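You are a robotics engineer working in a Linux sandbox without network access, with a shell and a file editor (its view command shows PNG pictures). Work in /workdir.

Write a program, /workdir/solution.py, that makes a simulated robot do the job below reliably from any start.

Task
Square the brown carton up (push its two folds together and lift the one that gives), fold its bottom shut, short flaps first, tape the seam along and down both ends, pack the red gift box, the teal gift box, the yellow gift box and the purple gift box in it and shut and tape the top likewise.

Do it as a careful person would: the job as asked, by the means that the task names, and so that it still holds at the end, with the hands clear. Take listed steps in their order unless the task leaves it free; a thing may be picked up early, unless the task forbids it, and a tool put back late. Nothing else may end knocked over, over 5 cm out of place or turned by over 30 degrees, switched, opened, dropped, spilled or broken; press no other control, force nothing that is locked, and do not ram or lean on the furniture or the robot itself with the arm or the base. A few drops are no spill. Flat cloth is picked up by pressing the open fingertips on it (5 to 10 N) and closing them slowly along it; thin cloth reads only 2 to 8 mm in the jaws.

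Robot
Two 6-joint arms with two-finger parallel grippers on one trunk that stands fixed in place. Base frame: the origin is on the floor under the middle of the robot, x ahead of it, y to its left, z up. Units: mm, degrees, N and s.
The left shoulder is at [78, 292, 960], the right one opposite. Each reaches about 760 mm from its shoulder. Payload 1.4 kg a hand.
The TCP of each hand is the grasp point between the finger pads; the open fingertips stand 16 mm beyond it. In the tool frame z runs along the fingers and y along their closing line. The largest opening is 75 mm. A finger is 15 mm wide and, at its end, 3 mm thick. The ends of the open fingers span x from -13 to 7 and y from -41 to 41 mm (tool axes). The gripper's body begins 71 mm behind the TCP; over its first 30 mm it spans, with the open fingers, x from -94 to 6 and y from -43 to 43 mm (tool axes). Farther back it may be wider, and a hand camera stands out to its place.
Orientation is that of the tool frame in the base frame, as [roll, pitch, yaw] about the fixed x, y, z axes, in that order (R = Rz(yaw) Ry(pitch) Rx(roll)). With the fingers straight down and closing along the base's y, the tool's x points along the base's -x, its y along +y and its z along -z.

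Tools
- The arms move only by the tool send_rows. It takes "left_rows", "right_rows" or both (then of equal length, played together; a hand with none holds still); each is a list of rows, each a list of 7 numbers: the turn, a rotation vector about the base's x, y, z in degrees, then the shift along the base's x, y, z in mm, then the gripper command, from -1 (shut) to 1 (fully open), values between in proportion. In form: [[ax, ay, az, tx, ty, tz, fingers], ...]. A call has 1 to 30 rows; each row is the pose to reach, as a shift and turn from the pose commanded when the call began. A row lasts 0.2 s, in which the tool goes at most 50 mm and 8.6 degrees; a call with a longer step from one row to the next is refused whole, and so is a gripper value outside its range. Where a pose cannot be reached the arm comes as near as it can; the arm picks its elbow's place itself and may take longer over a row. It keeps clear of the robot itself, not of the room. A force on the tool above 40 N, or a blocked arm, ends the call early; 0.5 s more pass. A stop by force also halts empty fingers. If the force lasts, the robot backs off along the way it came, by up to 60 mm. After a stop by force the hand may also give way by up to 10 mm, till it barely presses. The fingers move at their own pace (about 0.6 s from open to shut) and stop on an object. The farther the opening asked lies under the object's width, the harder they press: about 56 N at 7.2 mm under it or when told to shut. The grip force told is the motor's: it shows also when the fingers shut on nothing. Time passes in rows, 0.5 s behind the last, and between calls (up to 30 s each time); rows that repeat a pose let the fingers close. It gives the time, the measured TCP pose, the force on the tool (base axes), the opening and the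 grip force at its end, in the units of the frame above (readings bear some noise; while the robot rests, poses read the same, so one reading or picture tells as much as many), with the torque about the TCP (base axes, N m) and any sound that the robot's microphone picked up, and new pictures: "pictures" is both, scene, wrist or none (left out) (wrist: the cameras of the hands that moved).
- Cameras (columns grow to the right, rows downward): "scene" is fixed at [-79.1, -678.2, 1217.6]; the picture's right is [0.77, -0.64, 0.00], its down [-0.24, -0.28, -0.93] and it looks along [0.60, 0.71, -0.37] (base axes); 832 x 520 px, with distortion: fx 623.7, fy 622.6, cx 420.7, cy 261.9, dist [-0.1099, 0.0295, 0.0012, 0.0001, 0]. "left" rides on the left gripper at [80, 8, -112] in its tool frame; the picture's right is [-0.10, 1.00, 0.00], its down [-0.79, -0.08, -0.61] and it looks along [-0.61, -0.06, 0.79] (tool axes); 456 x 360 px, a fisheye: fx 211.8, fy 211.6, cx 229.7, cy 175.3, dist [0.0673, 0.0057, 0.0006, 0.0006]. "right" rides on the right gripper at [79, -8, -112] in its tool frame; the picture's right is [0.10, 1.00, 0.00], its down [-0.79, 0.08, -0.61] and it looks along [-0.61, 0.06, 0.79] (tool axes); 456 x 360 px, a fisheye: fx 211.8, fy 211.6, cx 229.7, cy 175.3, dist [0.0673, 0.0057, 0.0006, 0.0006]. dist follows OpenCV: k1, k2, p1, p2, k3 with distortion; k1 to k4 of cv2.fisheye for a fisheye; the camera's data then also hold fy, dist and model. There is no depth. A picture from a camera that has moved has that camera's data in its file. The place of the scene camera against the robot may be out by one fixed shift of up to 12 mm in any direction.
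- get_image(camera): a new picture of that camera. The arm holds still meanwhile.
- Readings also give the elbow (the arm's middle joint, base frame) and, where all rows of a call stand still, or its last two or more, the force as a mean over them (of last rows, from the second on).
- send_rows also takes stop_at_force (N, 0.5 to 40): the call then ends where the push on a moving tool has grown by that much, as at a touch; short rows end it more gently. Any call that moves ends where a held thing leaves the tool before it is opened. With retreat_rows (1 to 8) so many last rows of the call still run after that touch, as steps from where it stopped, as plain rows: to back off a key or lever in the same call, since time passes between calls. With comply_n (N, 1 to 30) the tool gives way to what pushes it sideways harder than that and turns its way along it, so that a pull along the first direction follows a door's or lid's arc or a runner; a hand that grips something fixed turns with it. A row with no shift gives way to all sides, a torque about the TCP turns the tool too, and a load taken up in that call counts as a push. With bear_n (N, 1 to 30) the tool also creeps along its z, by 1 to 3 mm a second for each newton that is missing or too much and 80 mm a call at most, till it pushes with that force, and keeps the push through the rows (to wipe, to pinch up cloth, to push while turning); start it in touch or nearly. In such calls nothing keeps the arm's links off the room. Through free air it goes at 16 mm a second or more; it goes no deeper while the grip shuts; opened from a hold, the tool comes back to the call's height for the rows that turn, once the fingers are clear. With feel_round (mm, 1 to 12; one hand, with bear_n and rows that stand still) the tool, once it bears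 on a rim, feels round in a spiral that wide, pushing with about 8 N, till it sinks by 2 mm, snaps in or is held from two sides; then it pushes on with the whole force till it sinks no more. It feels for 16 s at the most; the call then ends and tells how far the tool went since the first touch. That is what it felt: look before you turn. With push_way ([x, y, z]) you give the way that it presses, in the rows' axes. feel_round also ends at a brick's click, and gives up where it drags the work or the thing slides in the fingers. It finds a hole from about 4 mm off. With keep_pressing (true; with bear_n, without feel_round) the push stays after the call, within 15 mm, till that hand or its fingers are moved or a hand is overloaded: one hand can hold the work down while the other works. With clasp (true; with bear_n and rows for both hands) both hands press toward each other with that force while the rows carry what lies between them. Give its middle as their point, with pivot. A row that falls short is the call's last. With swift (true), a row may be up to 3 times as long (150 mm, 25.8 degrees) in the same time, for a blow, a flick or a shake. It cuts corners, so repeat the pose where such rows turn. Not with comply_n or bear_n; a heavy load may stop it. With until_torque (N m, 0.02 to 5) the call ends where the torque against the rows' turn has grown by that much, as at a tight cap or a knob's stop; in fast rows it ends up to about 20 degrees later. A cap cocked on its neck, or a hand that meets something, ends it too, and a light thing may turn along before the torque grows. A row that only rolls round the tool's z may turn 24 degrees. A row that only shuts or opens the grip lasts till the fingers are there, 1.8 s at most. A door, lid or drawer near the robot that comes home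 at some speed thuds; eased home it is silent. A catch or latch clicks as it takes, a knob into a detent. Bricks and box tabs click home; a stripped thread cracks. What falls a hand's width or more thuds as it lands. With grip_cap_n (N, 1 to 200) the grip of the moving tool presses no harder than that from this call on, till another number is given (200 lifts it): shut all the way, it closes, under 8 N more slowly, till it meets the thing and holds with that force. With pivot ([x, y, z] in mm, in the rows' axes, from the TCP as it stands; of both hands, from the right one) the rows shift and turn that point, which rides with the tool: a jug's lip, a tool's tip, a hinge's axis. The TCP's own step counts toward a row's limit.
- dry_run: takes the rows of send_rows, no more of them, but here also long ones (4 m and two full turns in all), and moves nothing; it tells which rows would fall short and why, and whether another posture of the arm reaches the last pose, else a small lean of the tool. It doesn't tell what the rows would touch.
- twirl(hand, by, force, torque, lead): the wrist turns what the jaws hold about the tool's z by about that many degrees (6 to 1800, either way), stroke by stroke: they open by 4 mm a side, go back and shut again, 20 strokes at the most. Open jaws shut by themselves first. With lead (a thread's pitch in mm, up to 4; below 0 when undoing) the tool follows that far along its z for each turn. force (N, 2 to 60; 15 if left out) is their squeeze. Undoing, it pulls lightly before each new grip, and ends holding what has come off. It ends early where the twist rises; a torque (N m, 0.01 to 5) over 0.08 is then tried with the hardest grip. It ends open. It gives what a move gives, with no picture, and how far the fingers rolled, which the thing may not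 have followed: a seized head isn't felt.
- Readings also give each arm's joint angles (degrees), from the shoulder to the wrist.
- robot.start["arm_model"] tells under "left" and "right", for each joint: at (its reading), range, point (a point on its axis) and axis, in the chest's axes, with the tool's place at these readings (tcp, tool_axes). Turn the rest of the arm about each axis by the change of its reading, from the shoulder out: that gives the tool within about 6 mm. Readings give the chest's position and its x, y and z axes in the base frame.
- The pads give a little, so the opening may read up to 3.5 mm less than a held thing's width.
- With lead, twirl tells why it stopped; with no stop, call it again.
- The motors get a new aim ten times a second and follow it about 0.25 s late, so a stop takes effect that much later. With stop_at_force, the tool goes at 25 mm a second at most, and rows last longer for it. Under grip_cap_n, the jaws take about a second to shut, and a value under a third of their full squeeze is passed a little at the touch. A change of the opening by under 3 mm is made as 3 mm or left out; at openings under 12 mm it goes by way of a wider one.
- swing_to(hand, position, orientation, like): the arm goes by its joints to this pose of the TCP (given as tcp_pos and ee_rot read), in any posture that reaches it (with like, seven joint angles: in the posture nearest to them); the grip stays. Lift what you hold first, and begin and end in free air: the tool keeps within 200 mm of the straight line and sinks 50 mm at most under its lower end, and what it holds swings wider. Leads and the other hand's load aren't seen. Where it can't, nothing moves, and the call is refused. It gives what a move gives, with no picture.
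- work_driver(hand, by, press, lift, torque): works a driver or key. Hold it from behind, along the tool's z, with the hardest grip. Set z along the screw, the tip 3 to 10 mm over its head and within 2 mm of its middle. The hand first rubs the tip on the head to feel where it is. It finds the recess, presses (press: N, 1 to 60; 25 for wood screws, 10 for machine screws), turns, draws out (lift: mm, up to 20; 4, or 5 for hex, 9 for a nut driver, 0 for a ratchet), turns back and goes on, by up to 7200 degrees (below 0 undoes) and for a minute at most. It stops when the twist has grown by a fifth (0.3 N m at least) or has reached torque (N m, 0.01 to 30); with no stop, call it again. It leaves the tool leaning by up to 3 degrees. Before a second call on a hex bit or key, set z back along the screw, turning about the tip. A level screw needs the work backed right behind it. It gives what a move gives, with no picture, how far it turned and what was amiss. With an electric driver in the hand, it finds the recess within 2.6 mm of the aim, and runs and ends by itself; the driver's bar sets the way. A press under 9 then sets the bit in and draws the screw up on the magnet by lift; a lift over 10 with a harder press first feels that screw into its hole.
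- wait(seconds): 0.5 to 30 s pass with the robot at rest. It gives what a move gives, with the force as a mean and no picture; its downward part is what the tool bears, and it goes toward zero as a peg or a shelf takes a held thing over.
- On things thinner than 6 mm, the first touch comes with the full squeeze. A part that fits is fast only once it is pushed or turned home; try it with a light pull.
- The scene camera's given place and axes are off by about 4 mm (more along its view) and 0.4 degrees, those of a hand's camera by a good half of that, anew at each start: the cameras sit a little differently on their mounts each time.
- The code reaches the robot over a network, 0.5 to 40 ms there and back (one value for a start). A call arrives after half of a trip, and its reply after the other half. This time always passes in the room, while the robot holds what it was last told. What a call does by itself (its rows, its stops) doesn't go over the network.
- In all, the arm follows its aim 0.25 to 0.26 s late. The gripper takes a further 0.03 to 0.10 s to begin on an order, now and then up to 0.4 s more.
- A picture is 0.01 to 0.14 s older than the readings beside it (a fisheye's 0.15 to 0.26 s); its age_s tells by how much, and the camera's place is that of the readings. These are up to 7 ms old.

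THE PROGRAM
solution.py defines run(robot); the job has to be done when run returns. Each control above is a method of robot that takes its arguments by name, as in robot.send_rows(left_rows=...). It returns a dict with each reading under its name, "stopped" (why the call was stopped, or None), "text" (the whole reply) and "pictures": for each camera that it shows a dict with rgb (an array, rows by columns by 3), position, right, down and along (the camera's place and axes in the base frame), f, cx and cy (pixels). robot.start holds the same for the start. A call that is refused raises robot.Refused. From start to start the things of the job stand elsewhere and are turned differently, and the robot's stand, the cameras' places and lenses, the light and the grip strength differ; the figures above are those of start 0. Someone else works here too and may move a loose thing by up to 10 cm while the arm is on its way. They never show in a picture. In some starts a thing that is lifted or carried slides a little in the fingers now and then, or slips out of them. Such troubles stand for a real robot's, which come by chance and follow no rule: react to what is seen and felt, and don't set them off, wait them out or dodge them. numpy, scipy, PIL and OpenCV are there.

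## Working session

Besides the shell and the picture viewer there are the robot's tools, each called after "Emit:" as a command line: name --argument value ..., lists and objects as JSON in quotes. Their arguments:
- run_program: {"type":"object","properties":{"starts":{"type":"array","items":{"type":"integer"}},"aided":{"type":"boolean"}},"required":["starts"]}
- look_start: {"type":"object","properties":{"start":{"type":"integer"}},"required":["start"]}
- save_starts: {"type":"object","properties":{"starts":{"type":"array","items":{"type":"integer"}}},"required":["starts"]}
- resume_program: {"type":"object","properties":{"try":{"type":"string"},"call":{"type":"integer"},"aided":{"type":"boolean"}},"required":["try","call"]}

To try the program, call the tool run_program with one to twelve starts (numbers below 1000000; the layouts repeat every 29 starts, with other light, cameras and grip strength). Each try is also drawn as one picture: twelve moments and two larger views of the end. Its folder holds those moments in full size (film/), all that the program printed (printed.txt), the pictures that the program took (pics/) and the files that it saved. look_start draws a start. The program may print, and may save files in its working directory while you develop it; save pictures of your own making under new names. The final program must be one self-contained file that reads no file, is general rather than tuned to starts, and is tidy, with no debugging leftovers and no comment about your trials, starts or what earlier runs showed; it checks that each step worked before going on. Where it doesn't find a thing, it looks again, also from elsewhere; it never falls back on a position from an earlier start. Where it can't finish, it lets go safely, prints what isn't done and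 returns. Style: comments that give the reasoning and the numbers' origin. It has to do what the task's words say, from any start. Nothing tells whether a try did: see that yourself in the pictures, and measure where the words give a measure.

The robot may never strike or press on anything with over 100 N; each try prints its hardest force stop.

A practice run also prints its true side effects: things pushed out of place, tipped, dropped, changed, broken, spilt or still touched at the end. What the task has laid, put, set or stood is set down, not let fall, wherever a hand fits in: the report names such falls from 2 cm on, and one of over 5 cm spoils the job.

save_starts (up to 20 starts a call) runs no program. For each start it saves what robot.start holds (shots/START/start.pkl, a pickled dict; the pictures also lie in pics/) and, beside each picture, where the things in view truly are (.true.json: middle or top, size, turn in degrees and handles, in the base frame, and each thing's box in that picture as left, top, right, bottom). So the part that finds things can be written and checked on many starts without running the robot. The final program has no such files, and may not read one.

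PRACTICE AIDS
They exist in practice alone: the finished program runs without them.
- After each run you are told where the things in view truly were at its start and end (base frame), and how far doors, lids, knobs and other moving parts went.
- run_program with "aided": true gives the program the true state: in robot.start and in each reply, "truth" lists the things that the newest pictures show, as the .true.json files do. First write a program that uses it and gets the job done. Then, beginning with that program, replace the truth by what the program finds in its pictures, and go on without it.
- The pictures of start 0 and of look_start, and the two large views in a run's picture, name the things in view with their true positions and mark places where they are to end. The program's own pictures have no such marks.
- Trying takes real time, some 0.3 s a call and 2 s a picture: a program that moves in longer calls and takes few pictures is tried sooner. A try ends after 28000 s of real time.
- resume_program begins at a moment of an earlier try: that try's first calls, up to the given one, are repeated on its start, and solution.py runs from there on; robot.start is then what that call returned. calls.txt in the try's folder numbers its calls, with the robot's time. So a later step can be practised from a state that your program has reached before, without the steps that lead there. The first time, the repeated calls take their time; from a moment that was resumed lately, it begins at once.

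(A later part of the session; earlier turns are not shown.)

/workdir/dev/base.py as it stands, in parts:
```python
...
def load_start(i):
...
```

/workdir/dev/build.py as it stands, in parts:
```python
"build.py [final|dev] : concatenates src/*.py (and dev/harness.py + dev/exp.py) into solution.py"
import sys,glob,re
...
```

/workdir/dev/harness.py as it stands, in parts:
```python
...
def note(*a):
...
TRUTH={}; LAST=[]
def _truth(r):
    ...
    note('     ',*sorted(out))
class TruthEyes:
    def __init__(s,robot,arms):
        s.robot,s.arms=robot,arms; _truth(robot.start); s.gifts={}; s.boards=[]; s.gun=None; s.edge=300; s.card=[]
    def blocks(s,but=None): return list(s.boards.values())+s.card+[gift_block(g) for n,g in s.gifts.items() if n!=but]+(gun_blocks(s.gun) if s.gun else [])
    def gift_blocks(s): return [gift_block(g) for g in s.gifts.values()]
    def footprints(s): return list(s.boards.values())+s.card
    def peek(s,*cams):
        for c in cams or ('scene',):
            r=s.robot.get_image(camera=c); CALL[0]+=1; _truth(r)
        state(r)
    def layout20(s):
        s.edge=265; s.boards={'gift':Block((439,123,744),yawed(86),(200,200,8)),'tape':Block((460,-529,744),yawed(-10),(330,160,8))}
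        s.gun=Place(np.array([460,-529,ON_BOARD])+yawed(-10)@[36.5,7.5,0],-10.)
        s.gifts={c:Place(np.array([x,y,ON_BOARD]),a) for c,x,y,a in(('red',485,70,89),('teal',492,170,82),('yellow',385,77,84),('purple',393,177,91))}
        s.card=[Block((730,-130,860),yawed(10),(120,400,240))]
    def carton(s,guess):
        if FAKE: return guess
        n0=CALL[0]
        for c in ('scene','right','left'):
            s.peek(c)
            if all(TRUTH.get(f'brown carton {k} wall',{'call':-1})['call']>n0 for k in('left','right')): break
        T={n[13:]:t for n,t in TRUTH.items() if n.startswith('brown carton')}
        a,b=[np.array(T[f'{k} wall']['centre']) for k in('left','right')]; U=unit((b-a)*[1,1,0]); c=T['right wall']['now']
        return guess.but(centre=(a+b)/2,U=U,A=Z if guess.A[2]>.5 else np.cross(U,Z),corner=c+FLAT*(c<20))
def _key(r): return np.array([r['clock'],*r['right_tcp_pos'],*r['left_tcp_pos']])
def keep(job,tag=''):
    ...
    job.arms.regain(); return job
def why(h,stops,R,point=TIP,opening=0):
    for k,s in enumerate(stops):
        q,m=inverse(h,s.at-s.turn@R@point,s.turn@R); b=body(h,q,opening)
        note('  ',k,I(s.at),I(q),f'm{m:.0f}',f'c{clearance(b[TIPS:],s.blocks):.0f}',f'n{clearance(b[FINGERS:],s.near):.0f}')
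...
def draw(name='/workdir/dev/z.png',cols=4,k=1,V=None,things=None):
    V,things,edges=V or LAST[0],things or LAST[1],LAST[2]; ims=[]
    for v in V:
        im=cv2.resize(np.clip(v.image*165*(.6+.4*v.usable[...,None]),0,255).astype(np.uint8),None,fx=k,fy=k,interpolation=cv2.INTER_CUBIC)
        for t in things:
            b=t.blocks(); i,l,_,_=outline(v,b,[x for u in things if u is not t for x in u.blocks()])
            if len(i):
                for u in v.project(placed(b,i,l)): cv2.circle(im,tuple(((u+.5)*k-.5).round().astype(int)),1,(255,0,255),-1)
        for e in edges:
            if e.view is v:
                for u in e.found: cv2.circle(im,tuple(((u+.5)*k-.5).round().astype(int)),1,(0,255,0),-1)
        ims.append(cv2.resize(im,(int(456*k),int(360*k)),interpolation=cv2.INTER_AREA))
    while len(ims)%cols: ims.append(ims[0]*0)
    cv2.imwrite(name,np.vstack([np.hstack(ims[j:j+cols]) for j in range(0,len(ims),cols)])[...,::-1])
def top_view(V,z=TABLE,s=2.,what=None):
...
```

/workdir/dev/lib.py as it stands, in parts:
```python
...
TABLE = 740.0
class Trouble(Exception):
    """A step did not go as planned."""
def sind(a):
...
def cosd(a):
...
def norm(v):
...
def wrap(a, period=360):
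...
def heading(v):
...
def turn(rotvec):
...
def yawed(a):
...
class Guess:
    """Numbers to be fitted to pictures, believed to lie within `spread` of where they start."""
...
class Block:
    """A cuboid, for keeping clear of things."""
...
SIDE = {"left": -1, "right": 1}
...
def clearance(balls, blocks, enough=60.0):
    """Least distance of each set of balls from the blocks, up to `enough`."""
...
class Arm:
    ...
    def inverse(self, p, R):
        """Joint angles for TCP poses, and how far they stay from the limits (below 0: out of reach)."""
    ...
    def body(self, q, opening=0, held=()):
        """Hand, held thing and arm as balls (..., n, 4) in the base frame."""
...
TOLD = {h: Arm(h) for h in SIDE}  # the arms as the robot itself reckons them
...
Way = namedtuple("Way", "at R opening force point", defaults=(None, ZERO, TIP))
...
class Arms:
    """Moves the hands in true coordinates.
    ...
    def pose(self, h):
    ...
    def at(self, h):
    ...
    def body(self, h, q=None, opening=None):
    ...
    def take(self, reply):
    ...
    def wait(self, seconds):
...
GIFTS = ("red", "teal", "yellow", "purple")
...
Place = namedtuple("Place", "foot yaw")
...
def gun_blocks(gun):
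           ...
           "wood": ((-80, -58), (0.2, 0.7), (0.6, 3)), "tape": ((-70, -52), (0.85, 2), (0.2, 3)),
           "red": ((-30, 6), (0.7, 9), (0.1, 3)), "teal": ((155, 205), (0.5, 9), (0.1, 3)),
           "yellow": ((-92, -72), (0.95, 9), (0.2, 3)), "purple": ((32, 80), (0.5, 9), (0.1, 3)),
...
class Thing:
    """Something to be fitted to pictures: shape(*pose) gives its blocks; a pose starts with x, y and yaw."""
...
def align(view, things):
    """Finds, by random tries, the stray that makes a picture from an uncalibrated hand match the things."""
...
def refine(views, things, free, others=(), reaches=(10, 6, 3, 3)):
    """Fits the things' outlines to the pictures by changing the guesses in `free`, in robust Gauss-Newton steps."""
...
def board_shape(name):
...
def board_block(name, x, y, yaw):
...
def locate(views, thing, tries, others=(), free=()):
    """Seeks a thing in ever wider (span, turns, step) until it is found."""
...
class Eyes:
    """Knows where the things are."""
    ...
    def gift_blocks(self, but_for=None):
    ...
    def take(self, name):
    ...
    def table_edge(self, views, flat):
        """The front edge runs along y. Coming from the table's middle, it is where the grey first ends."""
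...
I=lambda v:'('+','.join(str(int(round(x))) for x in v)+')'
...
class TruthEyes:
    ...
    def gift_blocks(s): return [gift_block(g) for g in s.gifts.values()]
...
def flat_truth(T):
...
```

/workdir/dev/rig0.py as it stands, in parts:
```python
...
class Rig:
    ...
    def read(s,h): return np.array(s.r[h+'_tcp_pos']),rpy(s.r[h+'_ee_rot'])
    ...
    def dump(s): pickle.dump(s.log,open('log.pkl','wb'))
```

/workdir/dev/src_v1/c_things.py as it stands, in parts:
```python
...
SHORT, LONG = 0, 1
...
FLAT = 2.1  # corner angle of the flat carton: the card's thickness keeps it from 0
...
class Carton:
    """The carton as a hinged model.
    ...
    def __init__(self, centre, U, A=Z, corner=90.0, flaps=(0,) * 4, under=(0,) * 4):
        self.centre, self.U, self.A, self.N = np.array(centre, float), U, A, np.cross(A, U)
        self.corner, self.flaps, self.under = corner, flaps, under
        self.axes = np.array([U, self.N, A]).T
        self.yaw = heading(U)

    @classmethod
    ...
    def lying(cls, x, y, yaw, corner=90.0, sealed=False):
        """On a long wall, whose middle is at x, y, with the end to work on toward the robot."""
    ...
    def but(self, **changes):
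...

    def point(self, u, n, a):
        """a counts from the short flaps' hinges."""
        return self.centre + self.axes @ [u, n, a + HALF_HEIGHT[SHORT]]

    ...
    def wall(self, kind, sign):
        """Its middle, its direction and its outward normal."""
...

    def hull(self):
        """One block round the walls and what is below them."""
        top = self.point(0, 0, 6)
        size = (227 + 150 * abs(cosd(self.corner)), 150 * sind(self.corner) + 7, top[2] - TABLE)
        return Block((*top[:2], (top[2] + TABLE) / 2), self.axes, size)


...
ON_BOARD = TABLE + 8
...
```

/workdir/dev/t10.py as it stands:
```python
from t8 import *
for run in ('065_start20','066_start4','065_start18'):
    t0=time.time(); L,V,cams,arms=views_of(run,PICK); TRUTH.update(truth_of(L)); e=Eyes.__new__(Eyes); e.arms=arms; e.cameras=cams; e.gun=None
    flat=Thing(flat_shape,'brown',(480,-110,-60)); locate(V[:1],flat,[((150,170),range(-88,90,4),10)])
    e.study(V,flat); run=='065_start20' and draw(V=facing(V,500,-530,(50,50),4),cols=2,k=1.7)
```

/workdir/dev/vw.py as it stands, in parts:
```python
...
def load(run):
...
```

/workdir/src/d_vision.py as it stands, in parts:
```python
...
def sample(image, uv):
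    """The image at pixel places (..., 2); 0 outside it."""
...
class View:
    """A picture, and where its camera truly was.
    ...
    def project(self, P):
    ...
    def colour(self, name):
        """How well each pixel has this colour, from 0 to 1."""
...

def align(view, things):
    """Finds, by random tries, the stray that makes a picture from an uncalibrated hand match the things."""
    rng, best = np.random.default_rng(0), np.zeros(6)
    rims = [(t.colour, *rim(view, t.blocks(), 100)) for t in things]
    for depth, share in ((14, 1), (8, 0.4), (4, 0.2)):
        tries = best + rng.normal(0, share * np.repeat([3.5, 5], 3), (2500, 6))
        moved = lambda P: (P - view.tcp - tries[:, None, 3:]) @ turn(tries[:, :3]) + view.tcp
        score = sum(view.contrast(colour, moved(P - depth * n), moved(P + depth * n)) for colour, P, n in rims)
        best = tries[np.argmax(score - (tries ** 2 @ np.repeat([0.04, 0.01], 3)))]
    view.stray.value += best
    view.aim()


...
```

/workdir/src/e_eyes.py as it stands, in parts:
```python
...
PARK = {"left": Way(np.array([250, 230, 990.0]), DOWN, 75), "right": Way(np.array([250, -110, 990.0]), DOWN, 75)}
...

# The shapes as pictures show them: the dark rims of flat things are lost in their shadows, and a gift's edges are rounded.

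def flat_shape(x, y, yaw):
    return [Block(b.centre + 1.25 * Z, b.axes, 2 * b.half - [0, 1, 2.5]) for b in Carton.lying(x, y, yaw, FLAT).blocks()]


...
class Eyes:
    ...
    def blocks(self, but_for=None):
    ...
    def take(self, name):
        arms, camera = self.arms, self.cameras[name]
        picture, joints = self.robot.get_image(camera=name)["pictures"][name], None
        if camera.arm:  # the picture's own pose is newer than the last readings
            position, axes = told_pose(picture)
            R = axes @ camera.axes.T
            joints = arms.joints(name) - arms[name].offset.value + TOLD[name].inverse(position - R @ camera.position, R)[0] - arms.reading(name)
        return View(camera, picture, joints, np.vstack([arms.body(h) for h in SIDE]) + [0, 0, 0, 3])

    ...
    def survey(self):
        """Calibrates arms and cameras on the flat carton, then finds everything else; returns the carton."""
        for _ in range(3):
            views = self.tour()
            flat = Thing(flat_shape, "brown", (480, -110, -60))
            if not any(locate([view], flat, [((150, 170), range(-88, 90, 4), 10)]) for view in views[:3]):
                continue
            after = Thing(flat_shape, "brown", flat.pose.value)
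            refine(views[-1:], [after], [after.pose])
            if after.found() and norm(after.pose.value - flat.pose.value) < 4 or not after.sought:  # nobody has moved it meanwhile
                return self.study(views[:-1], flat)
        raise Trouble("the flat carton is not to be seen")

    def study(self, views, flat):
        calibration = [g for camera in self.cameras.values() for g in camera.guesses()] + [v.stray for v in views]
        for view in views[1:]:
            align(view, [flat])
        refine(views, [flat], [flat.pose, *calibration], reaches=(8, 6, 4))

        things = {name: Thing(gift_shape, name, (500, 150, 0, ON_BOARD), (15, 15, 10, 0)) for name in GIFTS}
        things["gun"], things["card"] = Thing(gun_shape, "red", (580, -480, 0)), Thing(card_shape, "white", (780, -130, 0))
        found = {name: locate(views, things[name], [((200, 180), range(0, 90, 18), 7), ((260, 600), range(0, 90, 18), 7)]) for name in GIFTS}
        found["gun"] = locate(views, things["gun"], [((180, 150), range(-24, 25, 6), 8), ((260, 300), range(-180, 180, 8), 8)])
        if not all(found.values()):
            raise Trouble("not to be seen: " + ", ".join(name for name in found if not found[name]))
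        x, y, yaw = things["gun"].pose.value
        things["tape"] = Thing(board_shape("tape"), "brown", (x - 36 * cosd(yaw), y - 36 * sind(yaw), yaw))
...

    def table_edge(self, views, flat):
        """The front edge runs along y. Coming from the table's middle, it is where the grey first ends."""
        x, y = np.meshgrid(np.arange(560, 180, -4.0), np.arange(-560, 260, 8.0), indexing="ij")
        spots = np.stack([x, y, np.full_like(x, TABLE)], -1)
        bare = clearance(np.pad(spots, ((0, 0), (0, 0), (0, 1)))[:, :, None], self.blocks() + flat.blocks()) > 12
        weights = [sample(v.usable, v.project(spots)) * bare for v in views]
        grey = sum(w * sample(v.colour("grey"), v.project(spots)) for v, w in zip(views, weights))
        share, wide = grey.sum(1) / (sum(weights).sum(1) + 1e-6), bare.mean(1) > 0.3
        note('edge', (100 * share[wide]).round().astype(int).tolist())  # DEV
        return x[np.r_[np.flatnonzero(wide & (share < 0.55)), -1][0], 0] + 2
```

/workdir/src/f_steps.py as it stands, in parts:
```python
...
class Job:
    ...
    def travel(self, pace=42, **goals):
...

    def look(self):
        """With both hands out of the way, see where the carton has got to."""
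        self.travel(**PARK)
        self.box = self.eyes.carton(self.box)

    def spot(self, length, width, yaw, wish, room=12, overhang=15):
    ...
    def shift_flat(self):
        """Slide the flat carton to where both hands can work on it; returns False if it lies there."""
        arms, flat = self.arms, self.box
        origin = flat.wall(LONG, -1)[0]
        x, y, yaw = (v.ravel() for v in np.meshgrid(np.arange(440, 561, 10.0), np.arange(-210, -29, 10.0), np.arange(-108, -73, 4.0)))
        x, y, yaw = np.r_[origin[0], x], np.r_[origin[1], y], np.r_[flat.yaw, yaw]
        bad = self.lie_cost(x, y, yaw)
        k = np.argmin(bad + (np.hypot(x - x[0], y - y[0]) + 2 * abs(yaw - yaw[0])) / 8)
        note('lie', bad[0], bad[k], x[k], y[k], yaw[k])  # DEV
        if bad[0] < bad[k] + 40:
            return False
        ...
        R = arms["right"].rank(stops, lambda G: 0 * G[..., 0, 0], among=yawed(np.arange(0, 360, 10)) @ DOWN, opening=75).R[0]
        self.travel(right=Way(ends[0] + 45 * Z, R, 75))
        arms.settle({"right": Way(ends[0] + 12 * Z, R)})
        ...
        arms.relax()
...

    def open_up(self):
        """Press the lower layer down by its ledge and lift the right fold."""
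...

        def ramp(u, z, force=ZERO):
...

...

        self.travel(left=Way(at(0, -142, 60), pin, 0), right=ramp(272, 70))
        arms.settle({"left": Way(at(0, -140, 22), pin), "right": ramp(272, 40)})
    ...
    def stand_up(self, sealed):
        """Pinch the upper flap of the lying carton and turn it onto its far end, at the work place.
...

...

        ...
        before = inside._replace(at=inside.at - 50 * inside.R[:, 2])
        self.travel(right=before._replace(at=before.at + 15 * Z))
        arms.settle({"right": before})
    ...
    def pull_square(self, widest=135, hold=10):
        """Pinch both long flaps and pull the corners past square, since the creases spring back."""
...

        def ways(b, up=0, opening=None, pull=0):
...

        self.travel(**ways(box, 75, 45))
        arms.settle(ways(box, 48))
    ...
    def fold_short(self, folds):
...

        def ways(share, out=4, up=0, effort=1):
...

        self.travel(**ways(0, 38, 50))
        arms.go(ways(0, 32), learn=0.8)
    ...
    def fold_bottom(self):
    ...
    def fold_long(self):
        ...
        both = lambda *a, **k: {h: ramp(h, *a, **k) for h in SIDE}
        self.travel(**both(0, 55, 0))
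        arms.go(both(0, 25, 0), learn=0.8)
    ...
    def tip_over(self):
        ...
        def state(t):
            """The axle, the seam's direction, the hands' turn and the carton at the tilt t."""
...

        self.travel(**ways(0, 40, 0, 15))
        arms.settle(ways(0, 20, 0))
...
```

View /workdir/dev/z.png

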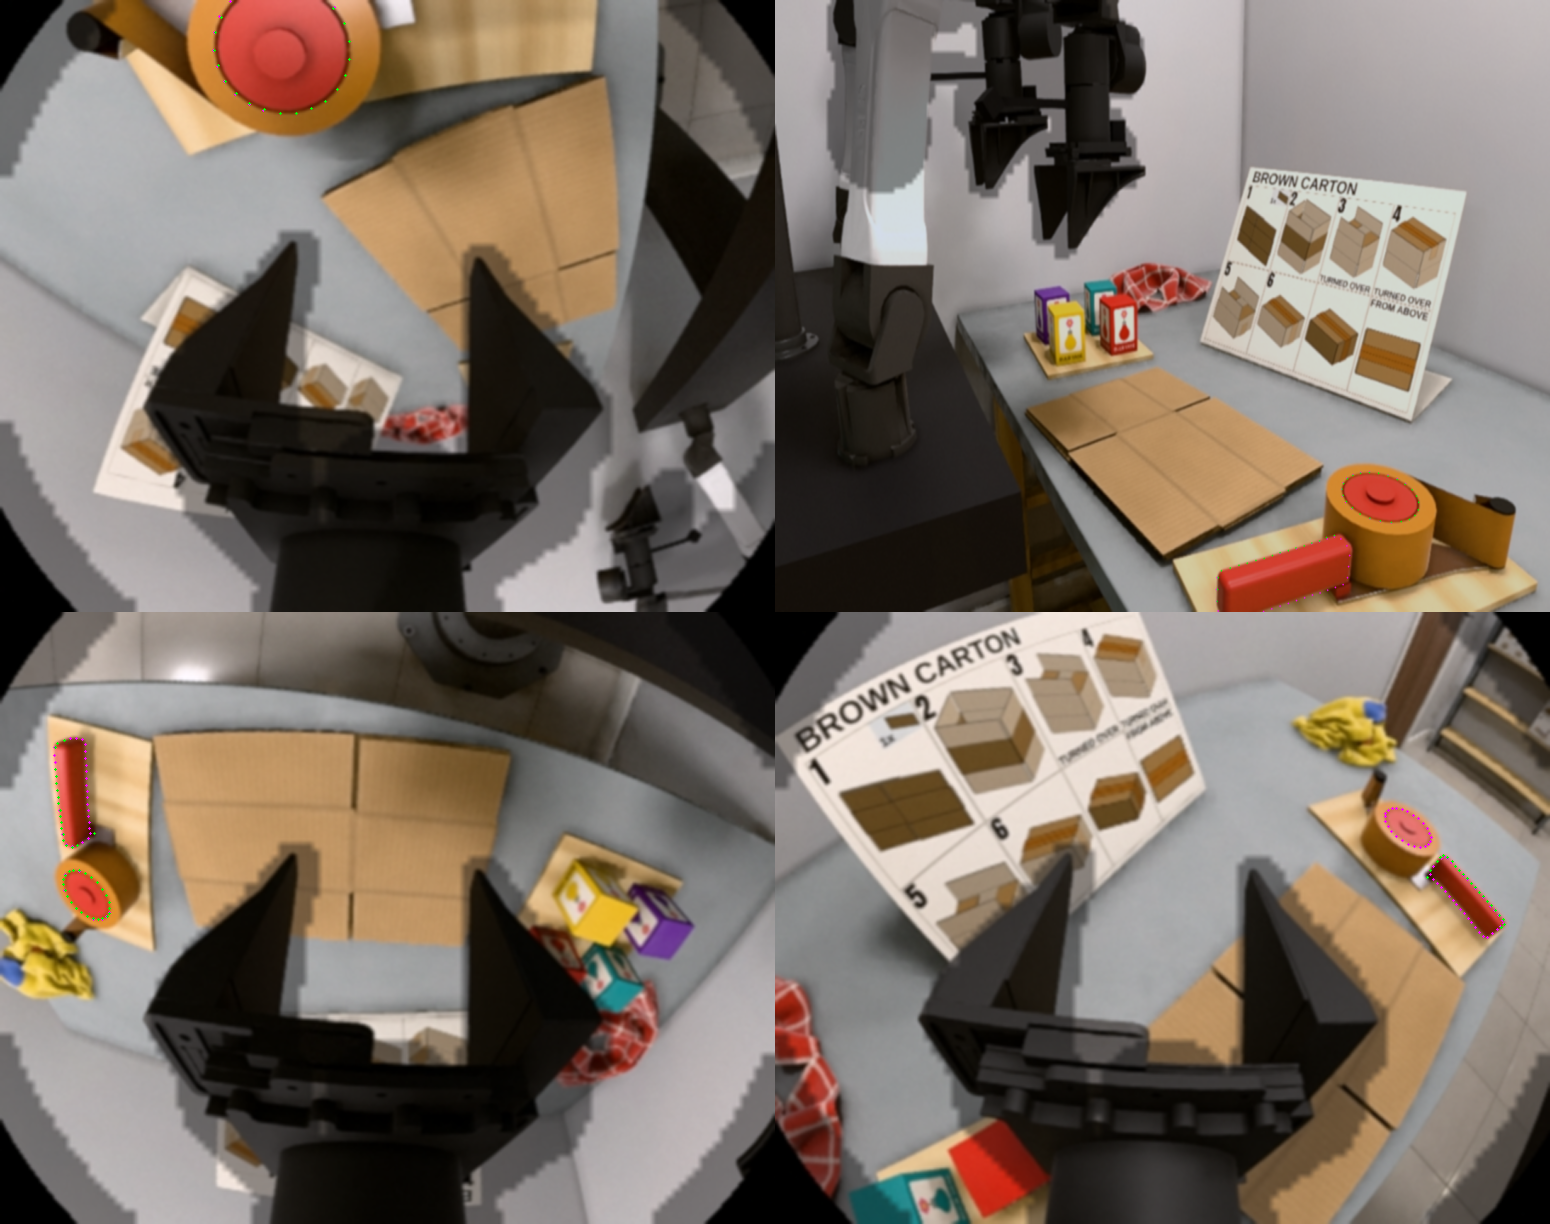

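```bash
cd /workdir && python3 - <<'E'
s=open('src/d_vision.py').read()
s=s.replace('"red": ((-30, 6), (0.7, 9), (0.1, 3))','"red": ((-32, 8), (0.4, 9), (0.1, 3))')
open('src/d_vision.py','w').write(s)
E
python3 dev/build.py; cd dev; cat > lay.py <<'E'
from lib import *
import lib,time
from base import load_start
lib._out=open('/dev/null','w'); OUT={}
for i in range(29):
    d,T=load_start(i)
    class R:
        start=d
        def get_image(camera): return d
    arms=Arms(R); e=Eyes(R,arms); V=[e.take(c) for c in('scene','right','left')]
    flat=Thing(flat_shape,'brown',(480,-110,-60)); ok=locate(V[:1],flat,[((150,170),range(-88,90,4),10)]); f0=flat.pose.value-flat_truth(T); ff=flat.fit
    flat=Thing(flat_shape,'brown',flat_truth(T)); known=[flat]+[Thing(gift_shape,n,(*T[n+' gift box']['centre'][:2],T[n+' gift box']['yaw'],748)) for n in GIFTS if n+' gift box' in T]
    for v in V: v.stray.spread[:]=(4,4,4,8,8,8) if v is not V[0] else 0
    for v in V[1:]: align(v,known)
    refine(V,known,[v.stray for v in V]+[e.cameras['scene'].error],reaches=(20,10,6,4,3))
    th={n:Thing(gift_shape,n,(500,150,0,748),(15,15,10,0)) for n in GIFTS}
    for n in GIFTS: locate(V,th[n],[((200,180),range(0,90,18),7)])
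    gun=Thing(gun_shape,'red',(580,-480,0)); locate(V,gun,[((180,150),range(-24,25,6),8)]); x,y,a=gun.pose.value
    tb=Thing(board_shape('tape'),'brown',(x-36*cosd(a),y-36*sind(a),a)); locate(V,tb,[((40,40),range(-12,13,4),8)],gun_blocks(Place(np.array([x,y,748]),a)))
    card=Thing(card_shape,'white',(780,-130,0)); locate(V,card,[((170,240),range(-24,25,4),12)])
    e.gifts={n:Place(t.pose.value[[0,1,3]],t.pose.value[2]) for n,t in th.items()}; gb=T['gift board']; e.boards={'gift':board_block('gift',*gb['centre'][:2],gb['yaw']),'tape':board_block('tape',*tb.pose.value)}
    edge=e.table_edge(V,flat); g=T.get('red tape gun'); tt=T.get('tape board')
    print(i,I(flat.pose.value),I(f0),int(100*ff),'gifts',[(int(norm(t.pose.value[:2]-T[n+' gift box']['centre'][:2])),int(100*t.fit)) for n,t in th.items() if n+' gift box' in T],'gun',I(gun.pose.value),int(100*gun.fit),g and I(gun.pose.value[:2]-(g['centre']+yawed(g['yaw'])@[36.5,7.5,0])[:2]),'tb',int(100*tb.fit),'card',I(card.pose.value),int(100*card.fit),'edge',edge)
    OUT[i]=dict(flat=flat.pose.value,gifts={n:(*T[n+' gift box']['centre'][:2],T[n+' gift box']['yaw']) for n in GIFTS},gb=(*gb['centre'][:2],gb['yaw']),gun=gun.pose.value,tb=tb.pose.value,card=card.pose.value,edge=edge)
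pickle.dump(OUT,open('layouts.pkl','wb'))
E
python3 lay.py
```

```text
0 (457,-33,-75) (-3,3,0) 90 gifts [(0, 75), (29, 15), (0, 85), (0, 63)] gun (563,-430,-1) 73 None tb 97 card (719,-187,2) 75 edge 298.0
1 (516,-142,-78) (2,25,1) 84 gifts [(0, 80), (0, 56), (0, 64), (0, 69)] gun (582,-494,1) 78 None tb 88 card (786,-220,1) 64 edge 562.0
2 (497,-145,-74) (1,7,0) 74 gifts [(0, 76), (2, 46), (0, 77), (0, 76)] gun (553,-527,-16) 61 None tb 91 card (749,-129,-16) 68 edge 302.0Traceback (most recent call last):
  File "/workdir/dev/lay.py", line 21, in <module>
    e.gifts={n:Place(t.pose.value[[0,1,3]],t.pose.value[2]) for n,t in th.items()}; gb=T['gift board']; e.boards={'gift':board_block('gift',*gb['centre'][:2],gb['yaw']),'tape':board_block('tape',*tb.pose.value)}
                                                                                       ~^^^^^^^^^^^^^^
KeyError: 'gift board'
```

```bash
cd /workdir/dev; python3 - <<'E'
s=open('lay.py').read()
s=s.replace("gb=T['gift board'];","b=Thing(board_shape('gift'),'brown',(*np.mean([t.pose.value[:2] for t in th.values()],0),0)); locate(V,b,[((60,60),range(0,90,5),8)],e.gift_blocks()); gb=T.get('gift board',{'centre':b.pose.value,'yaw':b.pose.value[2]});")
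s=s.replace("{n:(*T[n+' gift box']['centre'][:2],T[n+' gift box']['yaw']) for n in GIFTS}","{n:(*T[n+' gift box']['centre'][:2],T[n+' gift box']['yaw']) if n+' gift box' in T else tuple(th[n].pose.value[:3]) for n in GIFTS}")
s=s.replace("[(int(norm(t.pose.value[:2]-T[n+' gift box']['centre'][:2])),int(100*t.fit)) for n,t in th.items() if n+' gift box' in T]","' '.join(f\"{norm(t.pose.value[:2]-T[n+' gift box']['centre'][:2]) if n+' gift box' in T else -1:.0f}/{100*t.fit:.0f}\" for n,t in th.items()),I(gb['centre'][:2])")
s=s.replace("lib._out=open('/dev/null','w')","lib._out=open('/tmp/lay.txt','w')")
open('lay.py','w').write(s)
E
python3 lay.py; grep edge /tmp/lay.txt | sed -n 2p
```

```text
0 (457,-33,-75) (-3,3,0) 90 gifts 0/75 29/16 0/86 0/64 (463,244) gun (563,-430,-1) 73 None tb 97 card (719,-187,2) 75 edge 298.0
1 (516,-142,-78) (2,25,1) 84 gifts 1/81 0/56 1/65 0/69 (441,140) gun (582,-494,1) 78 None tb 88 card (786,-220,1) 64 edge 562.0
2 (497,-145,-74) (1,7,0) 74 gifts 1/76 3/46 0/78 0/76 (479,135) gun (553,-527,-16) 61 None tb 91 card (749,-129,-16) 68 edge 302.0
3 (474,-136,-106) (9,26,-1) 62 gifts 0/71 2/34 0/79 1/65 (535,134) gun (533,-488,8) 68 None tb 94 card (730,-130,-12) 55 edge 302.0
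4 (533,-133,-92) (-7,-10,2) 82 gifts 0/58 0/44 1/74 0/85 (570,115) gun (675,-523,-4) 66 None tb 97 card (837,-190,-3) 76 edge 398.0
5 (467,-108,-94) (2,5,-1) 83 gifts 0/60 0/69 0/59 1/75 (444,154) gun (589,-480,-12) 63 None tb 94 card (724,-84,-8) 69 edge 302.0
6 (490,-93,-101) (23,22,-2) 84 gifts 0/62 0/62 2/69 0/85 (466,196) gun (555,-483,15) 85 None tb 96 card (782,-192,-2) 79 edge 302.0
7 (430,-137,-68) (22,25,-1) 57 gifts 0/83 1/71 0/45 1/61 (484,120) gun (538,-555,-9) 69 None tb 98 card (668,-145,-4) 70 edge 250.0
8 (483,-124,-108) (19,8,0) 70 gifts 0/58 3/40 0/78 0/69 (521,140) gun (561,-498,-8) 62 None tb 84 card (780,-199,-13) 67 edge 302.0
9 (505,-203,-90) (-7,11,-1) 80 gifts 0/58 1/47 1/79 0/90 (490,176) gun (598,-556,-6) 70 None tb 92 card (830,-191,2) 70 edge 350.0
10 (501,-110,-85) (4,45,0) 51 gifts 0/78 1/85 0/60 1/61 (520,120) gun (592,-521,-1) 64 None tb 72 card (814,-229,0) 74 edge 350.0
11 (530,-138,-100) (2,9,-1) 82 gifts 0/90 0/70 0/77 1/39 (537,110) gun (636,-555,9) 66 None tb 94 card (783,-173,-9) 74 edge 350.0
12 (403,-191,-79) (11,27,-2) 70 gifts 0/78 1/70 0/74 0/57 (430,52) gun (531,-517,9) 42 None tb 75 card (721,-292,-8) 64 edge 562.0
13 (520,-165,-90) (6,9,0) 83 gifts 1/59 0/46 1/79 0/79 (521,99) gun (592,-518,0) 63 None tb 85 card (814,-227,0) 67 edge 350.0
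14 (514,-168,-94) (3,20,0) 39 gifts 0/75 0/76 1/52 0/65 (539,137) gun (580,-564,1) 75 None tb 94 card (719,-183,3) 77 edge 302.0
15 (494,-191,-90) (3,30,-1) 81 gifts 0/82 0/77 18/44 0/66 (527,75) gun (579,-542,5) 62 None tb 93 card (825,-219,4) 88 edge 350.0
16 (436,-84,-77) (5,6,0) 95 gifts 0/98 0/68 0/77 0/84 (503,158) gun (571,-466,1) 84 None tb 95 card (751,-106,9) 60 edge 298.0
17 (497,-141,-91) (13,-2,0) 64 gifts 1/86 1/76 0/68 0/54 (518,91) gun (545,-503,-1) 56 None tb 90 card (761,-220,-1) 81 edge 302.0
18 (512,-90,-84) (24,28,-1) 71 gifts 1/65 0/76 2/41 1/67 (594,189) gun (665,-417,13) 59 None tb 88 card (868,-76,-2) 65 edge 398.0
19 (444,-88,-79) (6,5,-1) 59 gifts 0/85 1/44 0/69 0/78 (489,195) gun (528,-421,12) 60 None tb 78 card (719,-67,-8) 91 edge 250.0
20 (403,-152,-84) (5,4,0) 84 gifts 5/52 13/36 1/76 1/65 (439,123) gun (498,-517,-11) 37 None tb 69 card (700,-166,15) 78 edge 250.0
21 (460,-104,-11) (13,46,0) 59 gifts 1/78 1/51 0/91 0/53 (463,163) gun (554,-505,-8) 61 None tb 80 card (782,-172,-4) 70 edge 298.0
22 (509,-125,-106) (-15,9,0) 97 gifts 0/74 1/56 0/81 0/82 (482,161) gun (563,-495,-15) 68 None tb 98 card (758,-168,7) 76 edge 302.0
23 (481,-175,-78) (18,17,0) 59 gifts 0/65 0/61 0/66 0/79 (448,104) gun (585,-505,5) 42 None tb 75 card (788,-150,13) 90 edge 302.0
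24 (464,-165,-86) (16,8,0) 60 gifts 0/86 1/62 1/79 1/50 (489,92) gun (506,-542,6) 76 None tb 97 card (683,-138,-8) 67 edge 250.0
25 (556,-129,-114) (-6,0,0) 95 gifts 1/89 1/70 0/82 1/75 (505,180) gun (609,-523,8) 68 None tb 94 card (817,-162,-9) 78 edge 350.0
26 (471,-68,-69) (8,10,0) 70 gifts 0/84 0/64 0/73 0/51 (475,200) gun (575,-511,1) 68 None tb 81 card (752,-125,-18) 66 edge 302.0
27 (456,-163,-61) (-17,-17,0) 69 gifts 0/55 0/61 2/67 0/87 (509,129) gun (531,-520,-3) 68 None tb 83 card (782,-126,-14) 65 edge 298.0
28 (463,-124,-90) (12,10,-2) 58 gifts 0/56 0/57 0/81 1/82 (407,151) gun (520,-525,-14) 78 None tb 98 card (731,-227,14) 70 edge 538.0
edge [49 40 98 98 96 97 98 99 99 99 99 99 99 99 98 99 99 99 99 99 99 98 98 98 98 99 71 9 10 8 8 9 9 10 12 15 15 14 14 15 15 15 16 18 19 20 21 22 24 25 27 28 29 29 30 30]
```

```bash
cd /workdir && python3 - <<'E'
s=open('src/e_eyes.py').read()
a=s.index("    def table_edge")
s=s[:a]+'''    def table_edge(self, views, flat):
        """The front edge runs along y, where the table's grey ends most sharply."""
        x, y = np.meshgrid(np.arange(520, 180, -4.0), np.arange(-700, 380, 8.0), indexing="ij")
        spots = np.stack([x, y, np.full_like(x, TABLE)], -1)
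        bare = clearance(np.pad(spots, ((0, 0), (0, 0), (0, 1)))[:, :, None], self.blocks() + flat.blocks()) > 12
        weights = [sample(v.usable, v.project(spots)) * bare for v in views]
        grey = sum(w * sample(v.colour("grey"), v.project(spots)) for v, w in zip(views, weights)).sum(1) / (sum(weights).sum(1) + 1e-6)
        return x[np.convolve(grey, [-1] * 4 + [1] * 4, "valid").argmax() + 4, 0] + 2

    def carton_thing(self, box, spread):
        return Thing(lambda *pose: box.posed(*pose).faces(), "brown", box.pose(), spread)

    def look(self, *guesses):
        """From the parked hands and the fixed camera: the carton, as the guess that fits best; also sees to the other things."""
        views = [self.take(name) for name in ("scene", "right", "left")]
        best = (0, None)
        for attempt in ((28, 28), range(-9, 10, 3), 7), ((150, 150), range(-88, 90, 6), 10):
            for guess in guesses:
                thing = self.carton_thing(guess, (15, 15, 8, *guess.looseness()))
                locate(views, thing, [attempt], self.blocks(), [v.stray for v in views])
                best = max(best, (thing.fit * (thing.seen > 40), guess.posed(*thing.pose.value)), key=lambda b: b[0])
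            if best[0] > 0.7:
                break
        seen(self, best, views)  # DEV
        if best[0] < 0.5:
            raise Trouble("the carton is not to be seen")
        for name in list(self.gifts) + ["gun"] * bool(self.gun):
            self.check(views, name, best[1])
        return best[1]

    def check(self, views, name, box, close=False):
        """Follows a gift or the gun if it has been moved; a close look is trusted in any case. Returns how far it went."""
        place = self.gun if name == "gun" else self.gifts[name]
        others = box.blocks() + self.gift_blocks(name)
        if name == "gun":
            thing, turns = Thing(gun_shape, "red", (*place.foot[:2], place.yaw)), range(-60, 61, 6)
        else:
            thing, turns = Thing(gift_shape, name, (*place.foot[:2], place.yaw, place.foot[2]), (15, 15, 10, 0)), range(-45, 45, 15)
        start = thing.pose.value.copy()
        refine(views, [thing], [thing.pose], others, (10, 6, 3, 3) if close else (4, 3))
        note('check', name, thing.pose.value - start, round(100 * thing.fit), thing.seen)  # DEV
        if not close and (thing.found() or thing.sought < 25):
            return 0
        if not thing.found():
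            thing.pose = Guess(start, (15, 15, 10, 5)[:len(start)])
            if not locate(views, thing, [((130, 130), turns, 6)], others):
                if close:
                    raise Trouble(f"the {name} thing is not where it was")
                return 0
        x, y, yaw, *z = thing.pose.value
        found = Place(np.array([x, y, self.ground(x, y) if z else ON_BOARD]), yaw)
        if name == "gun":
            self.gun = found
        else:
            self.gifts[name] = found
        return norm(found.foot - place.foot) + abs(yaw - place.yaw)

    def ground(self, x, y):
        return ON_BOARD if clearance(np.array([(x, y, TABLE + 4, 0)]), self.boards.values()) < 0 else TABLE

    def sight(self, hands, box):
        """A close look at the carton, which corrects these hands' places against it."""
        views = [self.take(h) for h in hands]
        for view in views:
            view.stray.spread[:] = np.repeat([0.25, 3.5], 3)
        thing = self.carton_thing(box, (0, 0, 0.5, *np.divide(box.looseness(), 4)))
        refine(views, [thing], [thing.pose] + [v.stray for v in views], self.blocks(), (8, 5, 3))
        note('sight', *[v.stray.value for v in views], thing.pose.value - thing.pose.mean, round(100 * thing.fit), thing.seen)  # DEV
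        draw(f'sight{CALL[0]}.png', len(views), 1.5)  # DEV
        if thing.sought > 30 and thing.fit < 0.35:
            raise Trouble("the carton is not where it was")
        for h, view in zip(hands, views):
            self.arms.nudge[h] = view.stray.value[3:]
'''
s=s.replace('''# The shapes as pictures show them: the dark rims of flat things are lost in their shadows, and a gift's edges are rounded.

def flat_shape(x, y, yaw):
    return [Block(b.centre + 1.25 * Z, b.axes, 2 * b.half - [0, 1, 2.5]) for b in Carton.lying(x, y, yaw, FLAT).blocks()]
''','''# The shapes as pictures show them: the dark rims of flat things are lost in their shadows, and a gift's edges are rounded.

def flat_shape(x, y, yaw):
    return Carton.lying(x, y, yaw, FLAT).faces()
''')
s=s.replace('''            if not any(locate([view], flat, [((150, 170), range(-88, 90, 4), 10)]) for view in views[:3]):''','''            if not any(locate([v], flat, [((150, 170), range(-88, 90, 4), 10)], free=[v.camera.error]) for v in views[:3]):''')
s=s.replace('''        for view in views[1:]:
            align(view, [flat])
        refine(views, [flat], [flat.pose, *calibration], reaches=(8, 6, 4))
''','''        for doubt in 1, 0.3:
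            for view in views[1:]:
                align(view, [flat], doubt)
            refine(views, [flat], [flat.pose, *calibration], reaches=(8, 6, 4))
''')
s=s.replace('''        return View(camera, picture''','''        taken(self, name, picture, joints)  # DEV
        return View(camera, picture''')
s=s.replace('''        picture, joints = self.robot.get_image(camera=name)["pictures"][name], None
''','''        picture, joints = get_image(self.robot, name)["pictures"][name], None  # DEV-ONLY
''')
s=s.replace('get_image(self.robot, name)["pictures"][name], None  # DEV-ONLY','self.robot.get_image(camera=name)["pictures"][name], None')
open('src/e_eyes.py','w').write(s)
s=open('src/d_vision.py').read()
s=s.replace("def align(view, things):","def align(view, things, doubt):").replace("rng.normal(0, share * np.repeat([3.5, 5], 3), (2500, 6))","rng.normal(0, doubt * share * np.repeat([3.5, 8], 3), (2000, 6))")
open('src/d_vision.py','w').write(s)
s=open('src/c_things.py').read()
s=s.replace('''        self.yaw = heading(U)
''','''        self.yaw, self.upright, self.sealed = heading(U), A[2] > 0.5, under[0] > 45
''')
s=s.replace('''    def point(self, u, n, a):''','''    def pose(self):
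        x, y, _ = self.centre if self.upright else self.wall(LONG, -1)[0]
        return x, y, self.yaw, self.corner, *self.flaps

    def posed(self, x, y, yaw, corner, *flaps):
        return (Carton.standing if self.upright else Carton.lying)(x, y, yaw, corner, self.sealed).but(flaps=flaps)

    def looseness(self):
        """By how much the corner and the flaps may be off."""
        return (0,) * 5 if self.corner < 10 else (1.5 if self.sealed else 12, *[10 if 10 < f < 80 else 5 for f in self.flaps])

    def point(self, u, n, a):''')
s=s.replace('''    def hull(self):''','''    def faces(self):
        """The blocks as pictures show them: when it lies flat, its dark rims are lost in their shadows."""
        return [Block(b.centre + 1.25 * Z, b.axes, 2 * b.half - [0, 1, 2.5]) if self.corner < 10 else b for b in self.blocks()]

    def hull(self):''')
open('src/c_things.py','w').write(s)

s=open('dev/harness.py').read()
a=s.index("class TruthEyes"); b=s.index("def _key(r)")
s=s[:a]+'''class Spy:
    "counts calls and notes the truth"
    def __init__(s,r): s.r=r; s.start=r.start; s.Refused=r.Refused; _truth(r.start)
    def __getattr__(s,k): return getattr(s.r,k)
    def get_image(s,camera): r=s.r.get_image(camera=camera); CALL[0]+=1; _truth(r); s.last=r; return r
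PEEK=[False]
def _peek(s,*cams):
    if FAKE or not PEEK[0]: return
    for c in cams or ('scene',): r=s.robot.get_image(camera=c)
    state(r)
Eyes.peek=_peek
def taken(e,name,picture,joints):
    if FAKE or not SAVE[0]: return
    pickle.dump((name,picture,joints,np.vstack([e.arms.body(h) for h in SIDE])+[0,0,0,3],dict(TRUTH),enc(JOB[0].box),enc({k:v for k,v in e.__dict__.items() if k not in('robot','arms','cameras')})),open(f'take{CALL[0]}.pkl','wb'))
SAVE=[True]
def seen(e,best,views):
    b=best[1]; draw(f'look{CALL[0]}.png',3,1.2,things=[e.carton_thing(b,(0,)*8)] if b else None); T={n[13:]:t for n,t in TRUTH.items() if n.startswith('brown carton') and t['call']>CALL[0]-3}
    note('LOOK',round(100*best[0]),b and np.array(b.pose()),b and ('up' if b.upright else 'lying'))
    if b and 'left wall' in T and 'right wall' in T:
        p,q=[np.array(T[f'{k} wall']['centre']) for k in('left','right')]; note('   err',b.centre-(p+q)/2,wrap(b.yaw-heading(q-p),180),'corner',T['right wall']['now'],*[''.join(w[0] for w in n.split()).upper()+f"={t['now']:.0f}" for n,t in T.items() if 'flap' in n and abs(t['now'])>1.5])
def enc(v):
    if isinstance(v,Arm): return ('@arm',v.hand)
    if hasattr(v,'_fields'): return ('@',type(v).__name__,[enc(x) for x in v])
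    if isinstance(v,dict): return {k:enc(x) for k,x in v.items()}
    if isinstance(v,list): return [enc(x) for x in v]
    if type(v).__module__==enc.__module__ and hasattr(v,'__dict__'): return ('@',type(v).__name__,enc(v.__dict__))
    return v
def dec(v,arms=None):
    if isinstance(v,tuple) and v and isinstance(v[0],str) and v[0]=='@arm': return arms[v[1]]
    if isinstance(v,tuple) and v and isinstance(v[0],str) and v[0]=='@':
        c=globals()[v[1]]
        if isinstance(v[2],list): return c(*[dec(x,arms) for x in v[2]])
        o=c.__new__(c); o.__dict__.update(dec(v[2],arms))
        if c is Block: o.__init__(o.centre,o.axes,2*o.half)
        return o
    if isinstance(v,dict): return {k:dec(x,arms) for k,x in v.items()}
    if isinstance(v,list): return [dec(x,arms) for x in v]
    return v
def _key(r): return np.array([r['clock'],*r['right_tcp_pos'],*r['left_tcp_pos']])
def keep(job,tag=''):
    if FAKE: return
    job.arms.wait(.5); note('=== KEPT',tag,'at call',CALL[0])
    a={k:v for k,v in job.arms.__dict__.items() if k not in('robot','reply','_last','model')}; e={k:v for k,v in job.eyes.__dict__.items() if k not in('robot','arms')}
    j={k:v for k,v in job.__dict__.items() if k not in('arms','eyes')}; m={h:(job.arms[h].offset.value,job.arms[h].mounting.value) for h in SIDE}
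    for f in ('/workdir/dev/st/'+'_'.join(map(str,_key(job.arms.reply))),'state.pkl'): pickle.dump((enc(a),enc(e),enc(j),CALL[0],TRUTH,m),open(f,'wb'))
def load_state(job,f):
    a,e,j,CALL[0],T,m=pickle.load(open(f,'rb')); job.arms.__dict__.update(dec(a)); job.eyes.__dict__.update(dec(e,job.arms)); job.__dict__.update(dec(j)); TRUTH.update(T); JOB[0]=job
    for h in SIDE: job.arms[h].offset.value[:],job.arms[h].mounting.value[:]=m[h]
def begin(robot):
    "a Job, at the start or at a kept moment"
    spy=Spy(robot)
    if robot.start['clock']<1: JOB[0]=Job(spy); return JOB[0]
    spy.start=dict(robot.start,pictures=pickle.load(open('/workdir/shots/0/start.pkl','rb'))['pictures']); job=Job(spy)
    me=_key(job.arms.reply); d,f=min((abs(np.array(f.split('_'),float)-me).max(),f) for f in os.listdir('/workdir/dev/st'))
    assert d<2,'no state'
    load_state(job,'/workdir/dev/st/'+f); return job
FAKE=False
'''+s[s.index("def why("):]
s=s.replace("q,m=inverse(h,s.at-s.turn@R@point,s.turn@R); b=body(h,q,opening)","q,m=TOLD[h].inverse(s.at-s.turn@R@point,s.turn@R); b=TOLD[h].body(q,opening)")
s=s.replace("    V,things,edges=V or","    if FAKE: return\n    V,things,edges=V or")
s=s.replace("    cv2.imwrite(name,np","    cv2.imwrite(name.replace('.png','.jpg') if name[0]!='/' else name,np")
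open('dev/harness.py','w').write(s)

s=open('src/f_steps.py').read()
s=s.replace('''    def look(self):
        """With both hands out of the way, see where the carton has got to."""
        self.travel(**PARK)
        self.box = self.eyes.carton(self.box)
''','''    def approach(self, pace=42, **goals):
        """Travel to the carton, and make sure from there that it is where the hands expect it."""
        self.travel(pace, **goals)
        self.eyes.sight(list(goals), self.box)

    def look(self, *otherwise):
        """With both hands out of the way, see where the carton has got to."""
        self.travel(**PARK)
        self.box = self.eyes.look(self.box, *otherwise)
''')
s=s.replace("self.travel(right=Way(ends[0] + 45 * Z, R, 75))","self.approach(right=Way(ends[0] + 45 * Z, R, 75))")
s=s.replace("self.travel(left=Way(at(0, -142, 60), pin, 0), right=ramp(272, 70))","self.approach(left=Way(at(0, -142, 60), pin, 0), right=ramp(272, 70))")
s=s.replace("self.travel(right=before._replace(at=before.at + 15 * Z))","self.approach(right=before._replace(at=before.at + 15 * Z))")
s=s.replace("self.travel(**ways(box, 75, 45))","self.approach(**ways(box, 75, 45))").replace("self.travel(**ways(0, 38, 50))","self.approach(**ways(0, 38, 50))")
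s=s.replace("self.travel(**both(0, 55, 0))","self.approach(**both(0, 55, 0))").replace("self.travel(**ways(0, 40, 0, 15))","self.approach(**ways(0, 40, 0, 15))")
open('src/f_steps.py','w').write(s)
E
rm dev/st/*; cat > dev/exp.py <<'E'
def run(robot):
    job=begin(robot)
    try:
        job.box=job.eyes.survey(); keep(job,'surveyed')
        for _ in range(3):
            if not job.shift_flat(): break
            job.look()
        keep(job,'shifted')
        job.open_up(); job.look(); keep(job,'opened')
        job.stand_up(False); job.look(); keep(job,'standing')
        job.pull_square(); job.look(); keep(job,'squared')
        job.fold_bottom(); job.look(); keep(job,'short')
        job.fold_long(); job.look(); keep(job,'long')
    except Trouble as t: note('TROUBLE',t)
E
python3 dev/build.py; cd dev; sed -i "s/range(-88,90,4),10)\]); f0/range(-88,90,4),10)],free=[V[0].camera.error]); f0/; s/align(v,known)/align(v,known,1)/; s/^lib._out=/lib.SAVE[0]=False; lib._out=/" lay.py; python3 lay.py | awk '{print $1,$3,$4,$NF}' | tr '\n' ';'; sed -i 's/^for run/lib.SAVE[0]=False\nfor run/' t10.py; python3 t10.py | grep "^flat"
```

```text
0 (-5,1,0) 89 298.0;1 (-2,18,0) 84 298.0;2 (-4,4,0) 84 302.0;3 (-1,15,0) 95 302.0;4 (-13,-18,2) 83 398.0;5 (-4,-14,0) 88 302.0;6 (-3,-16,1) 92 298.0;7 (9,4,1) 77 250.0;8 (-2,3,0) 89 298.0;9 (-12,2,0) 88 350.0;10 (-4,10,1) 87 350.0;11 (-3,5,0) 85 350.0;12 (-3,-14,1) 84 250.0;13 (3,7,0) 89 350.0;14 (-5,6,0) 89 302.0;15 (-15,-8,2) 83 350.0;16 (5,7,0) 95 302.0;17 (7,-14,1) 70 302.0;18 (7,13,0) 90 398.0;19 (-3,-12,1) 74 250.0;20 (2,-15,1) 84 250.0;21 (4,14,0) 88 302.0;22 (-14,10,0) 97 302.0;23 (2,7,1) 82 298.0;24 (7,2,0) 76 250.0;25 (-6,0,0) 96 350.0;26 (3,5,0) 90 302.0;27 (-11,-1,0) 81 298.0;28 (-2,3,0) 96 250.0;flat [ 1.3 -2.4 -0.2] red [ 2.4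 -2.1 -0.7] teal [ 3.1 -2.5 -0.3] yellow [ 2.7 -1.3 -1.2] purple [ 2.2 -1.7 -0.5] gun [ 0.9 -3.2 -0.9] tape [-0.4 -3.3 -0.9] gift [ 2.5 -1.7 -0.4]
flat [-2.2 -1.5  0.1] red [-2.3 -0.   0.6] teal [-2.8 -0.4  0.4] yellow [-1.8 -0.3  0.4] purple [-2.3  0.2  0.4] gun [-0.5 -0.9 -0.2] tape [-1.2 -2.  -0.1] gift [-1.7 -0.2  0.5]
flat [ 0.7  1.4 -0.3] red [ 1.8  2.1 -0.7] teal [ 1.4  2.3 -0.6] yellow [ 3.6  2.8 -0.2] purple [ 1.7  2.6 -1.1] gun [ 0.1  2.  -0.3] tape [-0.   0.6 -0.4] gift [ 2.   1.8 -0.6]
```

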